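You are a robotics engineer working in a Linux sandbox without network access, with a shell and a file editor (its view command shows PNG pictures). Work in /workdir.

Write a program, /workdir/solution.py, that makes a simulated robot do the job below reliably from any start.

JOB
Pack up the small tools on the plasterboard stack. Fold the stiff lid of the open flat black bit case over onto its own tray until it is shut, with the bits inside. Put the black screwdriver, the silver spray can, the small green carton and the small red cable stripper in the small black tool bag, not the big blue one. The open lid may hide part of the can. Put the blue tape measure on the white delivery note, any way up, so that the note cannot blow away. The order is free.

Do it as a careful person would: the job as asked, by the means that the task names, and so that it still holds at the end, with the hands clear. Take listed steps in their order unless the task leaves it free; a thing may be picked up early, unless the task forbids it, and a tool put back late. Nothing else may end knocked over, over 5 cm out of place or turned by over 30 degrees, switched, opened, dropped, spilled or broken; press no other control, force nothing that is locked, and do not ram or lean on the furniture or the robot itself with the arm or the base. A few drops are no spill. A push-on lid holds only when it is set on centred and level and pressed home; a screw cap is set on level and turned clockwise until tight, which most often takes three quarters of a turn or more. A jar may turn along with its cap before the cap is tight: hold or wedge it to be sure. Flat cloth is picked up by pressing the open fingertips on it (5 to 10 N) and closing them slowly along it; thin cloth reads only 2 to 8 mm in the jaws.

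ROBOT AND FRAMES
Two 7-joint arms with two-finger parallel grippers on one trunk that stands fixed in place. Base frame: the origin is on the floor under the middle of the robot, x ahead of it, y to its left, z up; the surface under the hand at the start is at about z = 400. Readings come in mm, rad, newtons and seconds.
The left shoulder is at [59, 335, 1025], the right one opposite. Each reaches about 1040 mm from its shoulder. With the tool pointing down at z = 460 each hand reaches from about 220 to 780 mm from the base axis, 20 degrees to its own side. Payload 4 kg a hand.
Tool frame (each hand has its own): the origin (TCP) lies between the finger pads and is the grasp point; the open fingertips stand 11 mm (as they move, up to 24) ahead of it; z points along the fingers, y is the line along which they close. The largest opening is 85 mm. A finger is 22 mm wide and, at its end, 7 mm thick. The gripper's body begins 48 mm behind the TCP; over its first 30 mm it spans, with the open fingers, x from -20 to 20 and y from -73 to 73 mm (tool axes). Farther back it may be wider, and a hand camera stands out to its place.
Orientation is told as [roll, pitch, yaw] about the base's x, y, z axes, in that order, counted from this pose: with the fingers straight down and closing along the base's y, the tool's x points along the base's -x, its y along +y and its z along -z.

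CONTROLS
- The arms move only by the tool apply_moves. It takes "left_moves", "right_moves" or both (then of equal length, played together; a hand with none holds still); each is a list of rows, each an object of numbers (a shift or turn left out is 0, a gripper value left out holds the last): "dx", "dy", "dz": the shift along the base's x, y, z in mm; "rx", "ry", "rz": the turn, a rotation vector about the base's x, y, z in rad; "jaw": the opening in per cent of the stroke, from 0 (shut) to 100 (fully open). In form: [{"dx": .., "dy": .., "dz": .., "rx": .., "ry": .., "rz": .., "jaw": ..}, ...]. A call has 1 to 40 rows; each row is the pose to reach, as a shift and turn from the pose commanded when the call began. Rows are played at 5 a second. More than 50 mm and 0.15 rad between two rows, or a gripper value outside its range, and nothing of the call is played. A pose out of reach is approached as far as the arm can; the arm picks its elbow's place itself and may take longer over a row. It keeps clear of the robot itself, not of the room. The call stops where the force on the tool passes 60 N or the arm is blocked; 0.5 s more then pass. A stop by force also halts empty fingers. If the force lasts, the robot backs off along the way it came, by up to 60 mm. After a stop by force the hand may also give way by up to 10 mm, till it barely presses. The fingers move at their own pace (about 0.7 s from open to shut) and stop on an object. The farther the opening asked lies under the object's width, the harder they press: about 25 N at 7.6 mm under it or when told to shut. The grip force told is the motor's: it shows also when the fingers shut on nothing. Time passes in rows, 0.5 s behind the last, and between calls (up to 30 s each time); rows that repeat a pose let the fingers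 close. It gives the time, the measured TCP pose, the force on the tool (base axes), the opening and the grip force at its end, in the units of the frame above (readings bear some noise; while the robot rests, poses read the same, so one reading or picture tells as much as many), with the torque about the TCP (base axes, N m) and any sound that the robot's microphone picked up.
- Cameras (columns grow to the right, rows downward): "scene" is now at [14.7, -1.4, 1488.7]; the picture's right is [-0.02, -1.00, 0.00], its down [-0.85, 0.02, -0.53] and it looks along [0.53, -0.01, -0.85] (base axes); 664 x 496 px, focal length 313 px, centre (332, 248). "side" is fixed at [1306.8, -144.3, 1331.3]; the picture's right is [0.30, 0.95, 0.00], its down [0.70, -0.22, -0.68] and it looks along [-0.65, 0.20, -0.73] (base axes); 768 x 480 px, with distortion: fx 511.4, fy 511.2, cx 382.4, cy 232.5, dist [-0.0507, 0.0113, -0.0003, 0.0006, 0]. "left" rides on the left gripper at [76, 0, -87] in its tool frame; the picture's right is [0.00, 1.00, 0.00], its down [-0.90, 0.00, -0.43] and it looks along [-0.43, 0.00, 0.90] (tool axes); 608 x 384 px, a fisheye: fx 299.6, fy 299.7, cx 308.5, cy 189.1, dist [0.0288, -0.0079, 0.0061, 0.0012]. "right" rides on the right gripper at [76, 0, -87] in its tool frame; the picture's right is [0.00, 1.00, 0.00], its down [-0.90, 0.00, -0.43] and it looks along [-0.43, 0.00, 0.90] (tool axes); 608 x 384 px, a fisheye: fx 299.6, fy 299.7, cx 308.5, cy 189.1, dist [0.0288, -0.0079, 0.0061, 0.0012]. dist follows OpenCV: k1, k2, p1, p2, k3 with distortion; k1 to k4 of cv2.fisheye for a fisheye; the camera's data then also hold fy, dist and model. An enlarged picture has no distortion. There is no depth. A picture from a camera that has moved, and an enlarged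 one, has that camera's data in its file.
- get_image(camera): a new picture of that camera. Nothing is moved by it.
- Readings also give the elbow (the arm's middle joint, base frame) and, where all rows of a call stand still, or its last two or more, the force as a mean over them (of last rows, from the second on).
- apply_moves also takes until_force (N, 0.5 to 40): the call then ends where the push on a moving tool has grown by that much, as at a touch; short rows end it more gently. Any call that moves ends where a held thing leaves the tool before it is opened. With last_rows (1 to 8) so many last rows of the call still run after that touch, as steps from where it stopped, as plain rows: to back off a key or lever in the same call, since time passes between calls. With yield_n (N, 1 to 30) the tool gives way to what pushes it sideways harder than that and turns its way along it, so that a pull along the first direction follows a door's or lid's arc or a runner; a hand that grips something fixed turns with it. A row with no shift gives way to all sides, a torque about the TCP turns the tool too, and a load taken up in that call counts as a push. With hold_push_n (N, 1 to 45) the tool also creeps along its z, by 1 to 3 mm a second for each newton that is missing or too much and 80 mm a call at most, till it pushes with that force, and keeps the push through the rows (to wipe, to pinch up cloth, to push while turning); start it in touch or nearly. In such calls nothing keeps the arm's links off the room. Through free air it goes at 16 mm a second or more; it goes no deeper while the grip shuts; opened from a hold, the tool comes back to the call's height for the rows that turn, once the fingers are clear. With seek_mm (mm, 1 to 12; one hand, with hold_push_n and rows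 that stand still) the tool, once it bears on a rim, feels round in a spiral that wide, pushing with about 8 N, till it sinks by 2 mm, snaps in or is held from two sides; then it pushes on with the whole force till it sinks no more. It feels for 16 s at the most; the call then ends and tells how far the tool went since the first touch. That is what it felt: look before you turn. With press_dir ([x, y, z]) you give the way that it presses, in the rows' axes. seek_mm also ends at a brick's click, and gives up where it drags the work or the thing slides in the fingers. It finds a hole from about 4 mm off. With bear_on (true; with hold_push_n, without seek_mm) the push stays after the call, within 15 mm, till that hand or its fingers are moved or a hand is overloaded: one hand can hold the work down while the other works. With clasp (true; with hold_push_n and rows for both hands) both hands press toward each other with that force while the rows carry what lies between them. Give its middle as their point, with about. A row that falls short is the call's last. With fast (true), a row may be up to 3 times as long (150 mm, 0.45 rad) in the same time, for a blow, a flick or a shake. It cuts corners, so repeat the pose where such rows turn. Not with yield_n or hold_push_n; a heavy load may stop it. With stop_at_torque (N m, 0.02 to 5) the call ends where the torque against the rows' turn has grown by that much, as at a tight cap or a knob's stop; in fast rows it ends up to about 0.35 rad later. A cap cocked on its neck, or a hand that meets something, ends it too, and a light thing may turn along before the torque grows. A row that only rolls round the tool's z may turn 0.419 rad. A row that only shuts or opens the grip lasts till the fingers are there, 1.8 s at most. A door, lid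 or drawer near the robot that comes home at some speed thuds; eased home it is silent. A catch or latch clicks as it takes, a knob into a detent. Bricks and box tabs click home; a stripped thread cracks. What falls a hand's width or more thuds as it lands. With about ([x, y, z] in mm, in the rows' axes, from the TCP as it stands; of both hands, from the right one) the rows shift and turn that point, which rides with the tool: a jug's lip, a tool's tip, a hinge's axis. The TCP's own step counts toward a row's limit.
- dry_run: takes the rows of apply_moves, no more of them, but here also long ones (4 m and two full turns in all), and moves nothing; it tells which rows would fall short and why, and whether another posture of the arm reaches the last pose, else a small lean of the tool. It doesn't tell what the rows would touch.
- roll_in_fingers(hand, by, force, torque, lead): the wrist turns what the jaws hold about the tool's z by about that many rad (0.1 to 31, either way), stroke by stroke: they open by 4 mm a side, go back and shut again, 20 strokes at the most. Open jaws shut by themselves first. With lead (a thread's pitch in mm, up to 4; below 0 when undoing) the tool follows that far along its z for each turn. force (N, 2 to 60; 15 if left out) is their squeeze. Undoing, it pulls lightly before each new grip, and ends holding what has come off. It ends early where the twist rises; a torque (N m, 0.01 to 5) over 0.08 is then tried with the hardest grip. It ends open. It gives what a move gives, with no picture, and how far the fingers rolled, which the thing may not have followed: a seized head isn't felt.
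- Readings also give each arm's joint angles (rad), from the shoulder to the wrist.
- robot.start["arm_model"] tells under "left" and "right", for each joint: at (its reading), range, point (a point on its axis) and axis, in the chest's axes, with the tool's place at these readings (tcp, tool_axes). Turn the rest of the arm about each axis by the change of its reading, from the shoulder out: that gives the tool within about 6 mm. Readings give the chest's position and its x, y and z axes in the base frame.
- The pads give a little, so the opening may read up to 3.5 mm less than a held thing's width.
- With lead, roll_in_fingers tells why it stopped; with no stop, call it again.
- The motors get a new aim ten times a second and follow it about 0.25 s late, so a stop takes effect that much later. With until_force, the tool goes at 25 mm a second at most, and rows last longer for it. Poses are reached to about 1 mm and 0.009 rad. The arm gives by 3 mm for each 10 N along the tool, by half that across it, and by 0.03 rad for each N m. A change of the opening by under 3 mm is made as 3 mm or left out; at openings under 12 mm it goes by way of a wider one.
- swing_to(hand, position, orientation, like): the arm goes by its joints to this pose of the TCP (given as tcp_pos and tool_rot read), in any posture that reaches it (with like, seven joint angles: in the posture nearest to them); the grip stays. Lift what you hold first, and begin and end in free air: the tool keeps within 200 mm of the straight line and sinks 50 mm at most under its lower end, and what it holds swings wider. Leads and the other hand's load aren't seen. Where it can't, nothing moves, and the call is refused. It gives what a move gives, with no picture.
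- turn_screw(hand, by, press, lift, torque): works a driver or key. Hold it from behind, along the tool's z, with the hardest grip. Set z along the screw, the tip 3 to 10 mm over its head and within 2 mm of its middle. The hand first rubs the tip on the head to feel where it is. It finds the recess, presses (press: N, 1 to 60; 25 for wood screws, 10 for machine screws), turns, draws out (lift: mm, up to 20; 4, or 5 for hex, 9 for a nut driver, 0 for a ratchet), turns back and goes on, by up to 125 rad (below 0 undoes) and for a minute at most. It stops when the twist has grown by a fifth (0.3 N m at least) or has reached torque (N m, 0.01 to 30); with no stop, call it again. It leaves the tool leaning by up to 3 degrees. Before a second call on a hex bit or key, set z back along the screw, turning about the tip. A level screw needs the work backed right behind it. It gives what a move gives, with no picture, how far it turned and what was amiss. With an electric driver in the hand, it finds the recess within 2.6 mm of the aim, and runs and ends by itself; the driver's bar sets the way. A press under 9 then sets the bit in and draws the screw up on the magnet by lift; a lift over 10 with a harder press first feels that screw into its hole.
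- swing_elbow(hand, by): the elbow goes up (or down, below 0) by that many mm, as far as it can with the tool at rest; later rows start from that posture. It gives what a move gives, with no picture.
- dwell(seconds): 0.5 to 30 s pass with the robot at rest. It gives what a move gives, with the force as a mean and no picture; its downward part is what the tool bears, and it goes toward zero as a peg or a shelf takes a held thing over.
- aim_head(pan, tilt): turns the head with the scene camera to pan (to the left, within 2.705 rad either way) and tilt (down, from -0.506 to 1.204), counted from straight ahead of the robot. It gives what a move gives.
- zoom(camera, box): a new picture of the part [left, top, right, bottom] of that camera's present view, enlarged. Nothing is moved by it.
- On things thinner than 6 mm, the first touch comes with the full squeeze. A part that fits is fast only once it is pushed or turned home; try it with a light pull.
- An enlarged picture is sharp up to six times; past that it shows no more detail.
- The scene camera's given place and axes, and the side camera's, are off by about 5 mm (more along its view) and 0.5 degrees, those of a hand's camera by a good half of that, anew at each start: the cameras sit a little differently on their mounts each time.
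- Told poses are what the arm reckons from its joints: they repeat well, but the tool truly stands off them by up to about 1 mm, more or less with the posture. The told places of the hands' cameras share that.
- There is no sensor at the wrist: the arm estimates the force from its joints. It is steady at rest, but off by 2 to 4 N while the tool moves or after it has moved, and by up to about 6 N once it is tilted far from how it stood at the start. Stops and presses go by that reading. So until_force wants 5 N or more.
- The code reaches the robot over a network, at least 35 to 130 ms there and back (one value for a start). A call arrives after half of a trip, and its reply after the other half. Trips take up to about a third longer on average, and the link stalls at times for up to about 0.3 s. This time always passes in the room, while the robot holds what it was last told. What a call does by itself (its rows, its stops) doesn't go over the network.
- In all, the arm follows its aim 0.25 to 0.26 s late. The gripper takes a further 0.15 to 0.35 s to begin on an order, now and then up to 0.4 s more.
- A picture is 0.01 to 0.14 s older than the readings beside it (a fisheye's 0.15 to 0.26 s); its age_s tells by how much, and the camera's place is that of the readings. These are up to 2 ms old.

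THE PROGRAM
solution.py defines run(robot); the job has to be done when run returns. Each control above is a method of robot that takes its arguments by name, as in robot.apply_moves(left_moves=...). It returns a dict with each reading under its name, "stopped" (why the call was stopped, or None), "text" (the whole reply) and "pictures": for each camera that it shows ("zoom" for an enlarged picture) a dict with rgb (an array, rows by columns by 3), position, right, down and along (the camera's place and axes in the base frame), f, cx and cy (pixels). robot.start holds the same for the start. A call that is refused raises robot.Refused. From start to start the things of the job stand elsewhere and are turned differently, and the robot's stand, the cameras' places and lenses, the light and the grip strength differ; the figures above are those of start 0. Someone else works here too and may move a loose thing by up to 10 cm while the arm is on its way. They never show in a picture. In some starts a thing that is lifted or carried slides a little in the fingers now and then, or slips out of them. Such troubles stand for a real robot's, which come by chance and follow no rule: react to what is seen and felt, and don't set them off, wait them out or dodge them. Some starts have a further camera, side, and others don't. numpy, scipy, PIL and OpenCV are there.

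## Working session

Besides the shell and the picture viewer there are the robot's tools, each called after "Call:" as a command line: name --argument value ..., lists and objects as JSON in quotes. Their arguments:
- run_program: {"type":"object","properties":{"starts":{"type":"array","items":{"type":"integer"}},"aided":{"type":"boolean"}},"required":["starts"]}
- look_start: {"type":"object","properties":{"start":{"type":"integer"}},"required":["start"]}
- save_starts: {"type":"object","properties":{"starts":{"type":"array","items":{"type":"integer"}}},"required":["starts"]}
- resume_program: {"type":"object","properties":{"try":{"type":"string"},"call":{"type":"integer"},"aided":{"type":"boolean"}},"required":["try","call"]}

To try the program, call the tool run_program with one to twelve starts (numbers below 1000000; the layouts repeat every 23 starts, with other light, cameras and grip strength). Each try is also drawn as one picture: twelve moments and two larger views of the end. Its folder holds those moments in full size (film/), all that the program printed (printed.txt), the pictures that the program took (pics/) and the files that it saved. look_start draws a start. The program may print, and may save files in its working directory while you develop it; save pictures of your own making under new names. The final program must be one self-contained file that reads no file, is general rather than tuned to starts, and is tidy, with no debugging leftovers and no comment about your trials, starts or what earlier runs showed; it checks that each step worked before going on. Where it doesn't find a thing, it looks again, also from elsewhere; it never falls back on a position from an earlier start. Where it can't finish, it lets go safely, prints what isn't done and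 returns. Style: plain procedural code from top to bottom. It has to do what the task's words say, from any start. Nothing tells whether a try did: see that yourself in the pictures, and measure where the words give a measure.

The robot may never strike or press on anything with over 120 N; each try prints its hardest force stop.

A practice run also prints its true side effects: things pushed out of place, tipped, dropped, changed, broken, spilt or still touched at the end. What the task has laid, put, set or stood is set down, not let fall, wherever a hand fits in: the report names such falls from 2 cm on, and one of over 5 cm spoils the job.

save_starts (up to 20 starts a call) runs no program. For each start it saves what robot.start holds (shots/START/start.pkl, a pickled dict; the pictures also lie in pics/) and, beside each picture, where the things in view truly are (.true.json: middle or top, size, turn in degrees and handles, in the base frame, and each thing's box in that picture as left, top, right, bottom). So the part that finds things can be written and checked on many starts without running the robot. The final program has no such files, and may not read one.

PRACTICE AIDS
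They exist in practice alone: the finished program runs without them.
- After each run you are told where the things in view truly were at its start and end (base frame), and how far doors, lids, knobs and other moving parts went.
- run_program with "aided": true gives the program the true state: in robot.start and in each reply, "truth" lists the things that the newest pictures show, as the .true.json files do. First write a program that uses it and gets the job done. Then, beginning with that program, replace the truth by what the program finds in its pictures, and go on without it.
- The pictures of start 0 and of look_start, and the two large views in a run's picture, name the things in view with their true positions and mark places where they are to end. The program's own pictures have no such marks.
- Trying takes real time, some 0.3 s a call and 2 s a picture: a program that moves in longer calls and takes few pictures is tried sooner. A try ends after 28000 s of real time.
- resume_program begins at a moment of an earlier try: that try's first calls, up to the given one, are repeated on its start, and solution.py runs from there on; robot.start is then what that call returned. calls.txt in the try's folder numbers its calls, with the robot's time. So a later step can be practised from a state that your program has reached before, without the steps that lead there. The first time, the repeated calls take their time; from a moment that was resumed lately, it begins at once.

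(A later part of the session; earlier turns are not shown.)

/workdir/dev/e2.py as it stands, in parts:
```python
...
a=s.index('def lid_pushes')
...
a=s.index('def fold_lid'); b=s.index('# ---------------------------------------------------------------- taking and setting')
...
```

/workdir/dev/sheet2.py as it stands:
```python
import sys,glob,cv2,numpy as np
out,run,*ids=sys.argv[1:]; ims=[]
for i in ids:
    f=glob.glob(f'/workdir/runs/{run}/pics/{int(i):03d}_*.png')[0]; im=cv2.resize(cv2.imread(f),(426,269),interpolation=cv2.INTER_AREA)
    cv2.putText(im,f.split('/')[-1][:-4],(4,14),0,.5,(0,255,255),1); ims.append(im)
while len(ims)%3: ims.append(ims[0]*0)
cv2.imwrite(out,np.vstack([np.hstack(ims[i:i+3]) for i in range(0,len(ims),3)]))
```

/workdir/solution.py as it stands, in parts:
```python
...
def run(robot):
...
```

```bash
cd /workdir; cmp solution.py runs/025_start119/solution.py && cmp solution.py runs/024_start97/solution.py && echo "same file"; for r in runs/025_start*; do echo -n "$(basename $r): [$(cat $r/printed.txt | tr '\n' ' ')] "; done; echo
python3 - <<'EOF'
import numpy as np,glob,re
D={109:((854,357,-39),(865,349,453),(823,408,474),(884,316,436),(928,370,458),(506,-40),(509,-42)),
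110:((352,757,6),(365,751,434),(301,814,463),(395,731,451),(457,718,453),(389,232),(390,230)),
111:((819,392,-39),(797,384,446),(784,421,465),(837,465,436),(857,294,460),(476,-9),(473,-7)),
112:((819,393,-39),(794,386,446),(816,475,464),(777,423,441),(857,293,460),(474,-4),(474,-7)),
113:((819,463,-39),(796,467,441),(780,488,470),(898,481,436),(885,436,475),(476,63),(474,64)),
114:((784,357,-39),(796,428,443),(745,340,461),(824,307,443),(854,295,480),(440,-42),(438,-42)),
115:((784,357,-39),(805,355,454),(738,383,455),(764,309,444),(847,367,470),(442,-40),(438,-42)),
116:((819,392,-39),(797,380,448),(856,443,461),(801,405,450),(884,337,488),(477,-9),(474,-7)),
117:((302,707,6),(309,702,435),(253,724,475),(342,662,446),(408,677,466),(340,186),(340,180)),
118:((854,357,-39),(859,330,438),(849,421,473),(882,431,436),(925,339,474),(510,-40),(509,-42)),
119:((784,357,-39),(768,371,446),(766,395,476),(814,424,436),(820,284,467),(440,-41),(438,-42))}
for s,d in D.items():
    b=np.array(d[0][:2]); a=np.radians(d[0][2]); R=np.array([[np.cos(a),np.sin(a)],[-np.sin(a),np.cos(a)]])
    print(s,[tuple(np.r_[R@(np.array(p[:2])-b),p[2]].round().astype(int).tolist()) for p in d[1:5]],'tape off %.0f'%np.hypot(*np.subtract(d[5],d[6])))
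print('--- retries read from the call order')
for r in sorted(glob.glob('runs/02[45]_start*'),key=lambda r:int(r.split('start')[1])):
    q=''.join(l.split()[3][0] for l in open(r+'/calls.txt') if l.strip())
    sv='agagagaagagaga'
    lift=len(re.findall(r'aagaaaaaa(?=d)',q)); surveys=len(re.findall('gagagaa?s?gagag',q))
    print(r.split('start')[1],'surveys',surveys,'regrasp at lift',lift,end=' | ')
EOF
echo; for s in 112 116 118 119; do echo "== $s"; awk '{c=substr($4,1,1); printf "%s", (c=="g"? "G" : c)}' runs/025_start$s/calls.txt; echo; done
```

```text
same file
025_start109: [] 025_start110: [] 025_start111: [] 025_start112: [] 025_start113: [] 025_start114: [] 025_start115: [] 025_start116: [] 025_start117: [] 025_start118: [] 025_start119: [] 
109 [(14, 1, 453), (-56, 20, 474), (49, -13, 436), (49, 57, 458)] tape off 4
110 [(12, -7, 434), (-45, 62, 463), (40, -30, 451), (100, -50, 453)] tape off 2
111 [(-12, -20, 446), (-45, 1, 465), (-32, 68, 436), (91, -52, 460)] tape off 4
112 [(-15, -21, 446), (-54, 62, 464), (-52, -3, 441), (92, -54, 460)] tape off 3
113 [(-20, -11, 441), (-46, -5, 470), (50, 64, 436), (68, 21, 475)] tape off 2
114 [(-35, 63, 443), (-20, -38, 461), (63, -14, 443), (93, -4, 480)] tape off 2
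115 [(18, 12, 454), (-52, -9, 455), (15, -50, 444), (43, 47, 470)] tape off 4
116 [(-10, -23, 448), (-3, 63, 461), (-22, -1, 450), (85, -2, 488)] tape off 4
117 [(6, -6, 435), (-47, 22, 475), (35, -49, 446), (102, -41, 466)] tape off 6
118 [(21, -18, 438), (-44, 47, 473), (-25, 75, 436), (67, 31, 474)] tape off 2
119 [(-21, 1, 446), (-38, 18, 476), (-19, 71, 436), (74, -34, 467)] tape off 2
--- retries read from the call order
97 surveys 3 regrasp at lift 0 | 98 surveys 3 regrasp at lift 0 | 99 surveys 4 regrasp at lift 0 | 100 surveys 3 regrasp at lift 0 | 101 surveys 6 regrasp at lift 2 | 102 surveys 3 regrasp at lift 0 | 103 surveys 3 regrasp at lift 0 | 104 surveys 3 regrasp at lift 0 | 105 surveys 3 regrasp at lift 0 | 106 surveys 4 regrasp at lift 1 | 107 surveys 3 regrasp at lift 0 | 108 surveys 3 regrasp at lift 0 | 109 surveys 3 regrasp at lift 0 | 110 surveys 3 regrasp at lift 0 | 111 surveys 3 regrasp at lift 0 | 112 surveys 3 regrasp at lift 0 | 113 surveys 3 regrasp at lift 0 | 114 surveys 3 regrasp at lift 0 | 115 surveys 3 regrasp at lift 0 | 116 surveys 3 regrasp at lift 0 | 117 surveys 4 regrasp at lift 0 | 118 surveys 3 regrasp at lift 0 | 119 surveys 3 regrasp at lift 0 | 
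== 112
aGaGaGaaGaGaGadaGdaaGaaaaaaGdaGdaaGaaaaaGddaGddaaGaaadaaaaaaaGGaddaGddaaGaaadadaaadaaadaaaaaaaaddaGddaGddaaGaaadadaaadaaadaaadaaaaaaaaaaGaGaGaaGaGaGaddaGddaaGaaadaaaaaaaGaddaGddaaGaaadadaaaaaaddaGddddddddddddddaaGaaadaaaaaaaGaddaGddaaGaaadadaaadaaaaaaaGaGaGaaGaGaGa
== 116
aGaGaGaaGaGaGadaGdaaGaaaaaaGdaGdaaGaaaaaGddaGddaaGaaGddaaaaadaaaaaaaGGaddaGddaaGaaadadaaadaaaaaddaGddaaGaaadadaaadaaadaaadaaaaaaaGaGaGaaGaGaGaddaGddaGddaaGaaadaaaaaaaGaddaGddaaGaaadadaaadaaadaaaaaddaGddaaGaaGddaGddaaGaaadadaaadaaadaaaaaaaaaaGaGaGaaGaGaGa
== 118
aGaGaGaaGaGaGadaGdaaGaaaaaaGdaGdaaGaaaaaGddaGddaaGaaGddaaGaaadaaaaaaaGGaddaGddaaGaaadadaaadaaaaaddaGddaGddaaGaaadadaaadaaadaaaaaaaGaGaGaaGaGaGaddaGddaGddaaGaaadaaaaaaaGaddaGddaaGaaadadaaaaaddaGddaaGaaadaaaaaaaGddaGddaaGaaadadaaaaaaaGaGaGaaGaGaGa
== 119
aGaGaGaaGaGaGadaGdaaGaaaaaaGdaGdaaGaaaaaGddaGddaaGaaGddaaaaadaaaaaaaGGaddaGddaaGaaadadaaadaaadaaaaaaaadddddddaGdddaGdddaaGaaGddaGddaGddaaGaaGddaaaaadadaaadaaadaaadaaaaaaaaaaGaGaGaaGaGaGaddaGddaaGaGddaaaaadaaaaaaaGaddaGddaaGaaadadaaadaaaaaddaGddaaGaaadadaaadaaadaaaaaaaaaaGaGaGaaGaGaGa
```

View /workdir/runs/025_start117/film.png

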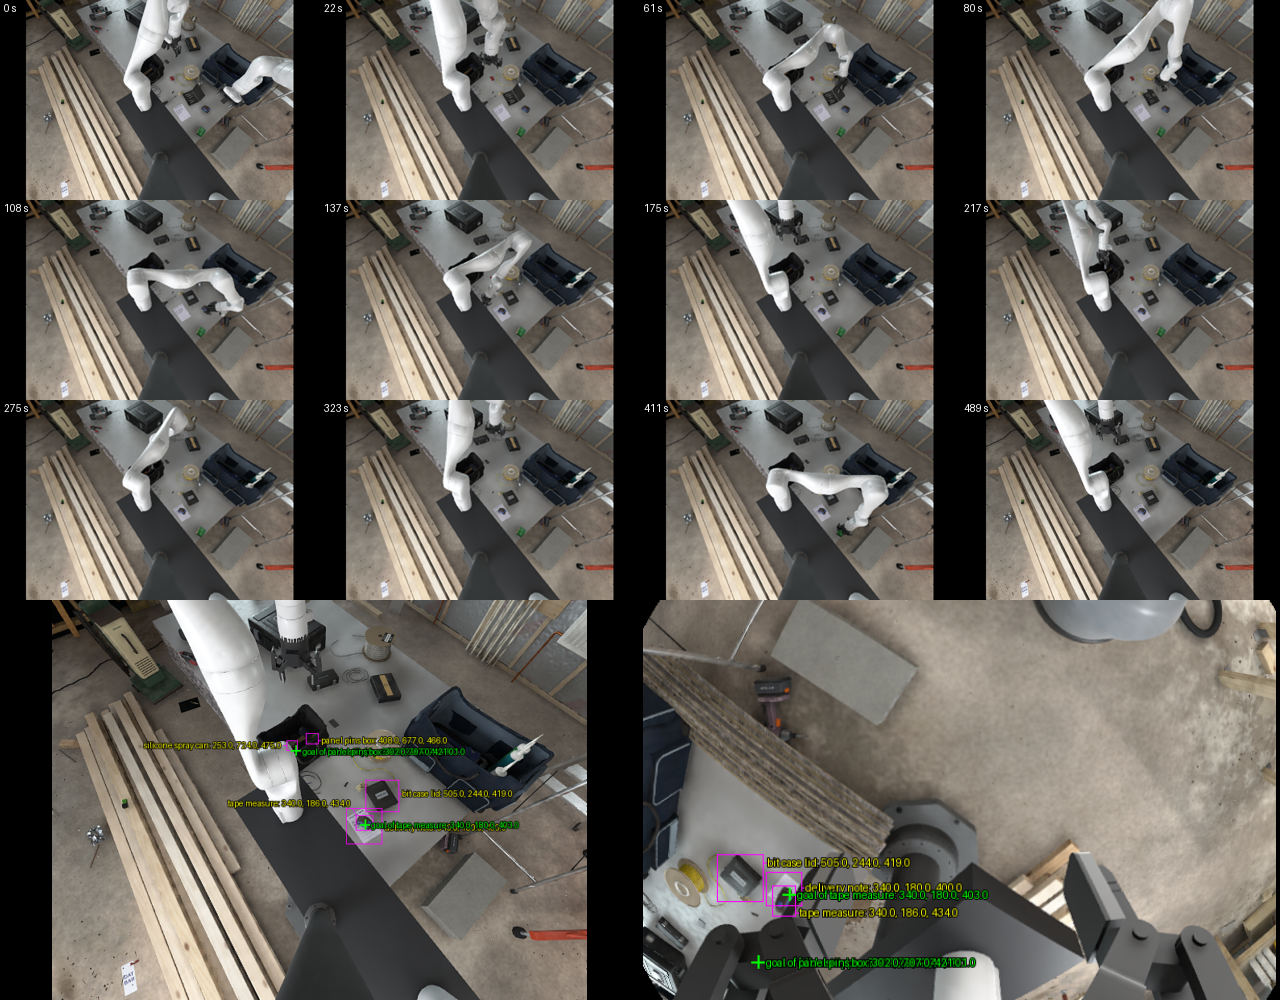

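View /workdir/runs/025_start119/film.png

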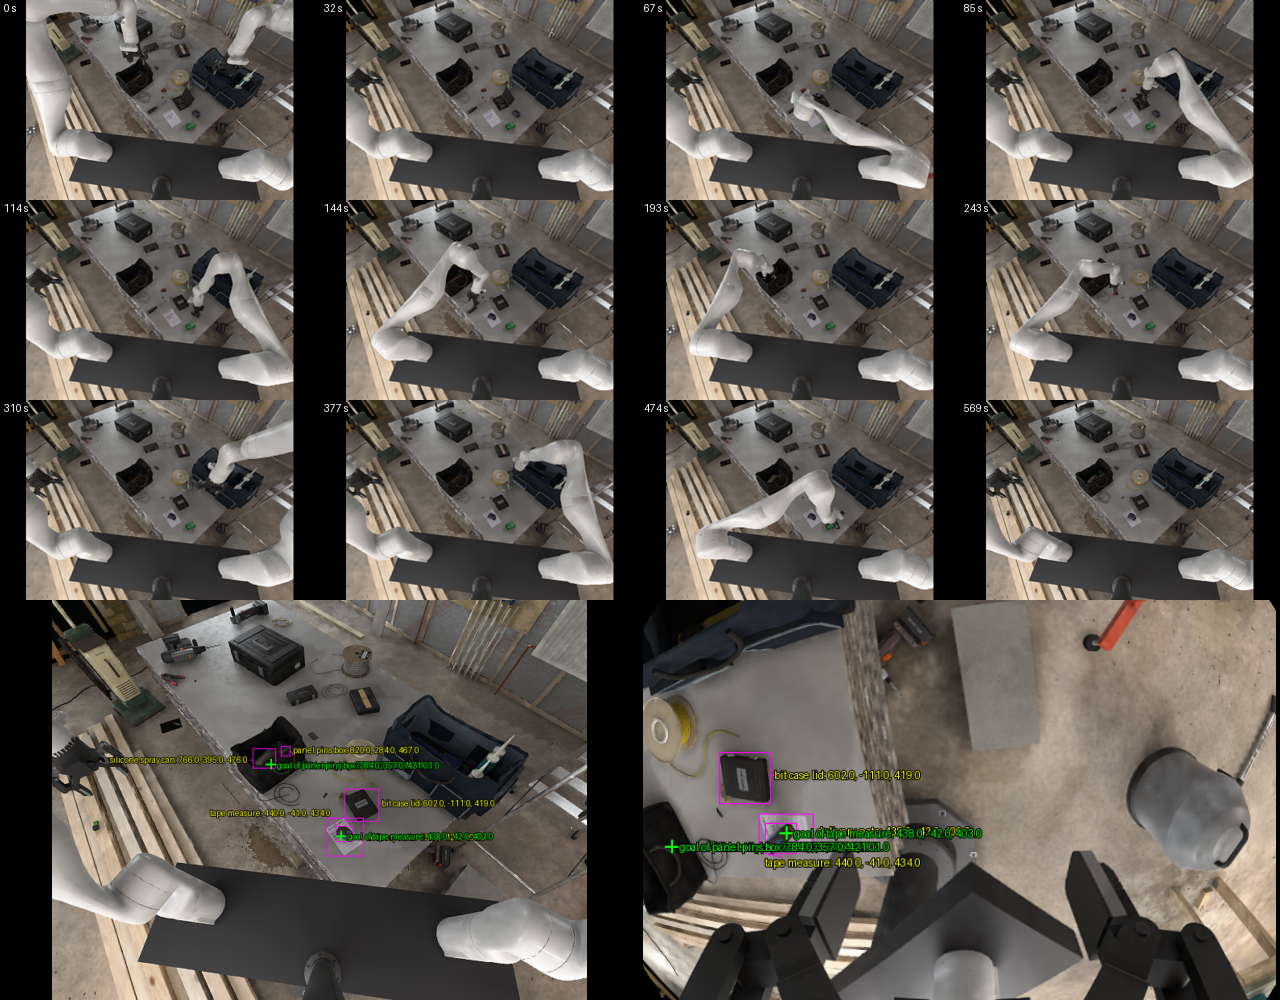

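```bash
cd /workdir; awk '{c=substr($4,1,1); printf "%s", (c=="g"? "G" : c)}' runs/025_start117/calls.txt; echo; ls runs/025_start117/pics | grep png | grep -v '^000' | sed 's/_right.png/r/;s/_left.png/l/' | tr '\n' ' '; echo
python3 - <<'EOF'
import glob,subprocess
f=[x.split('/')[-1][:-4] for x in sorted(glob.glob('/workdir/runs/025_start117/pics/*.png')) if '/000_' not in x]
ids=[int(x[:3]) for x in f]; side=[x[4] for x in f]
starts=[i for i in range(len(f)-5) if side[i:i+6]==list('rrrlll') and ids[i+5]-ids[i]<20]
print([ids[i] for i in starts])
pick=[]
for i in starts[1:]: pick+= [ids[i-1],ids[i+4]]+([ids[i+6]] if i+6<len(ids) else [])
subprocess.run(['python3','dev/sheet2.py','view/a.png','025_start117',*map(str,pick)])
EOF
grep -nE "open\(|pickle|truth|start ?[0-9]|import " solution.py | grep -v "open_for"
```

```text
aGaGaGaaGaGaGadaGdaaGaaaaaaGdaGdaaGaaaaaGddaGddaaGaaadaaaaaaaGGddaGddaaGaaadaaaaaaGaGaGaaGaGaGaddaGddaaGaaadadaaaaaddaGddaaGaaadaadaaadaaadaaadaaadaaaaaaaGaGaGaaGaGaGaddaGddaaGaaadadaaaaaddaGddaaGaaadadaaadaaadaaadaaaaaaaGaGaGaaGaGaGa
003r 005r 007r 013l 015l 017l 023l 028l 038l 042l 046l 054l 059l 064l 079l 080l 085l 090l 104r 106r 108r 112l 114l 116l 123l 128l 146l 151l 187r 190r 192r 195l 197l 200l 206l 211l 228l 233l 262r 264r 266r 269l 271l 273l 
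[3, 104, 187, 262]
7:import itertools
9:import cv2
10:import numpy as np
11:from scipy.spatial.transform import Rotation
```

View /workdir/view/a.png

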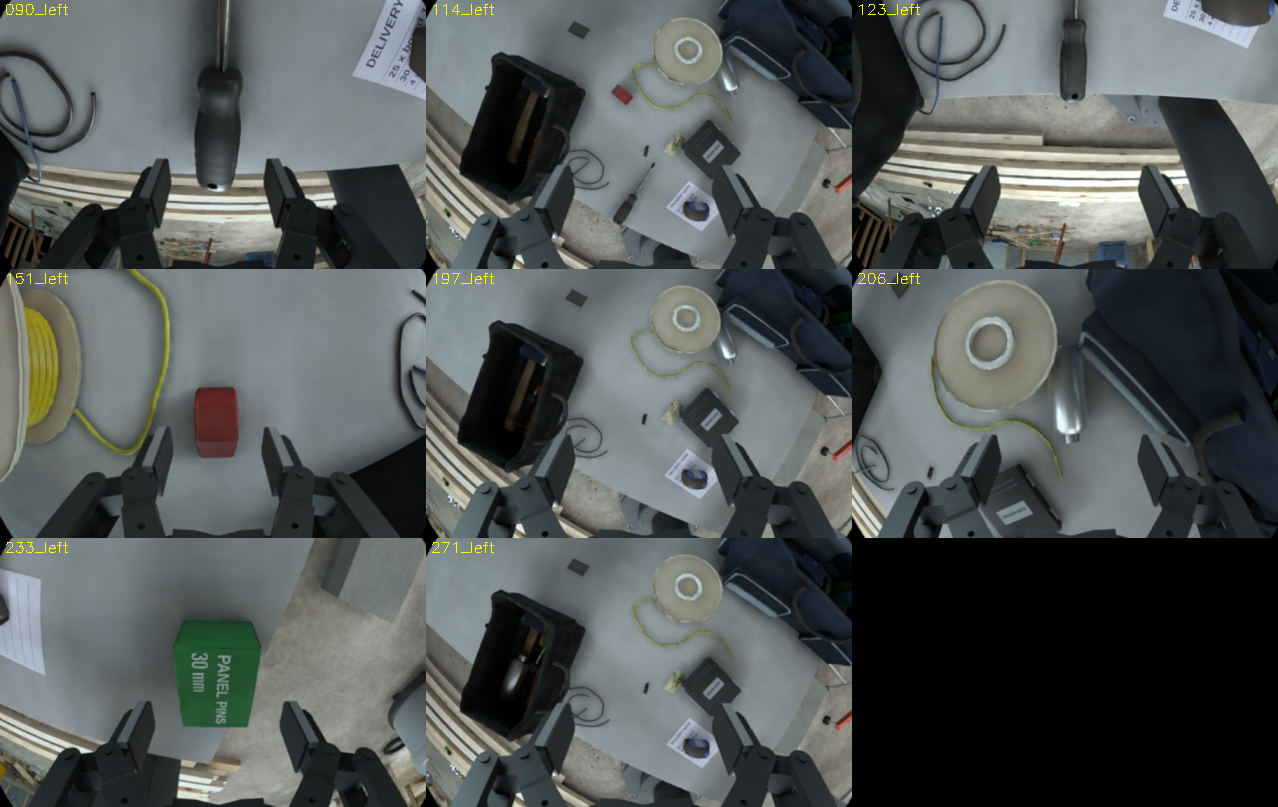

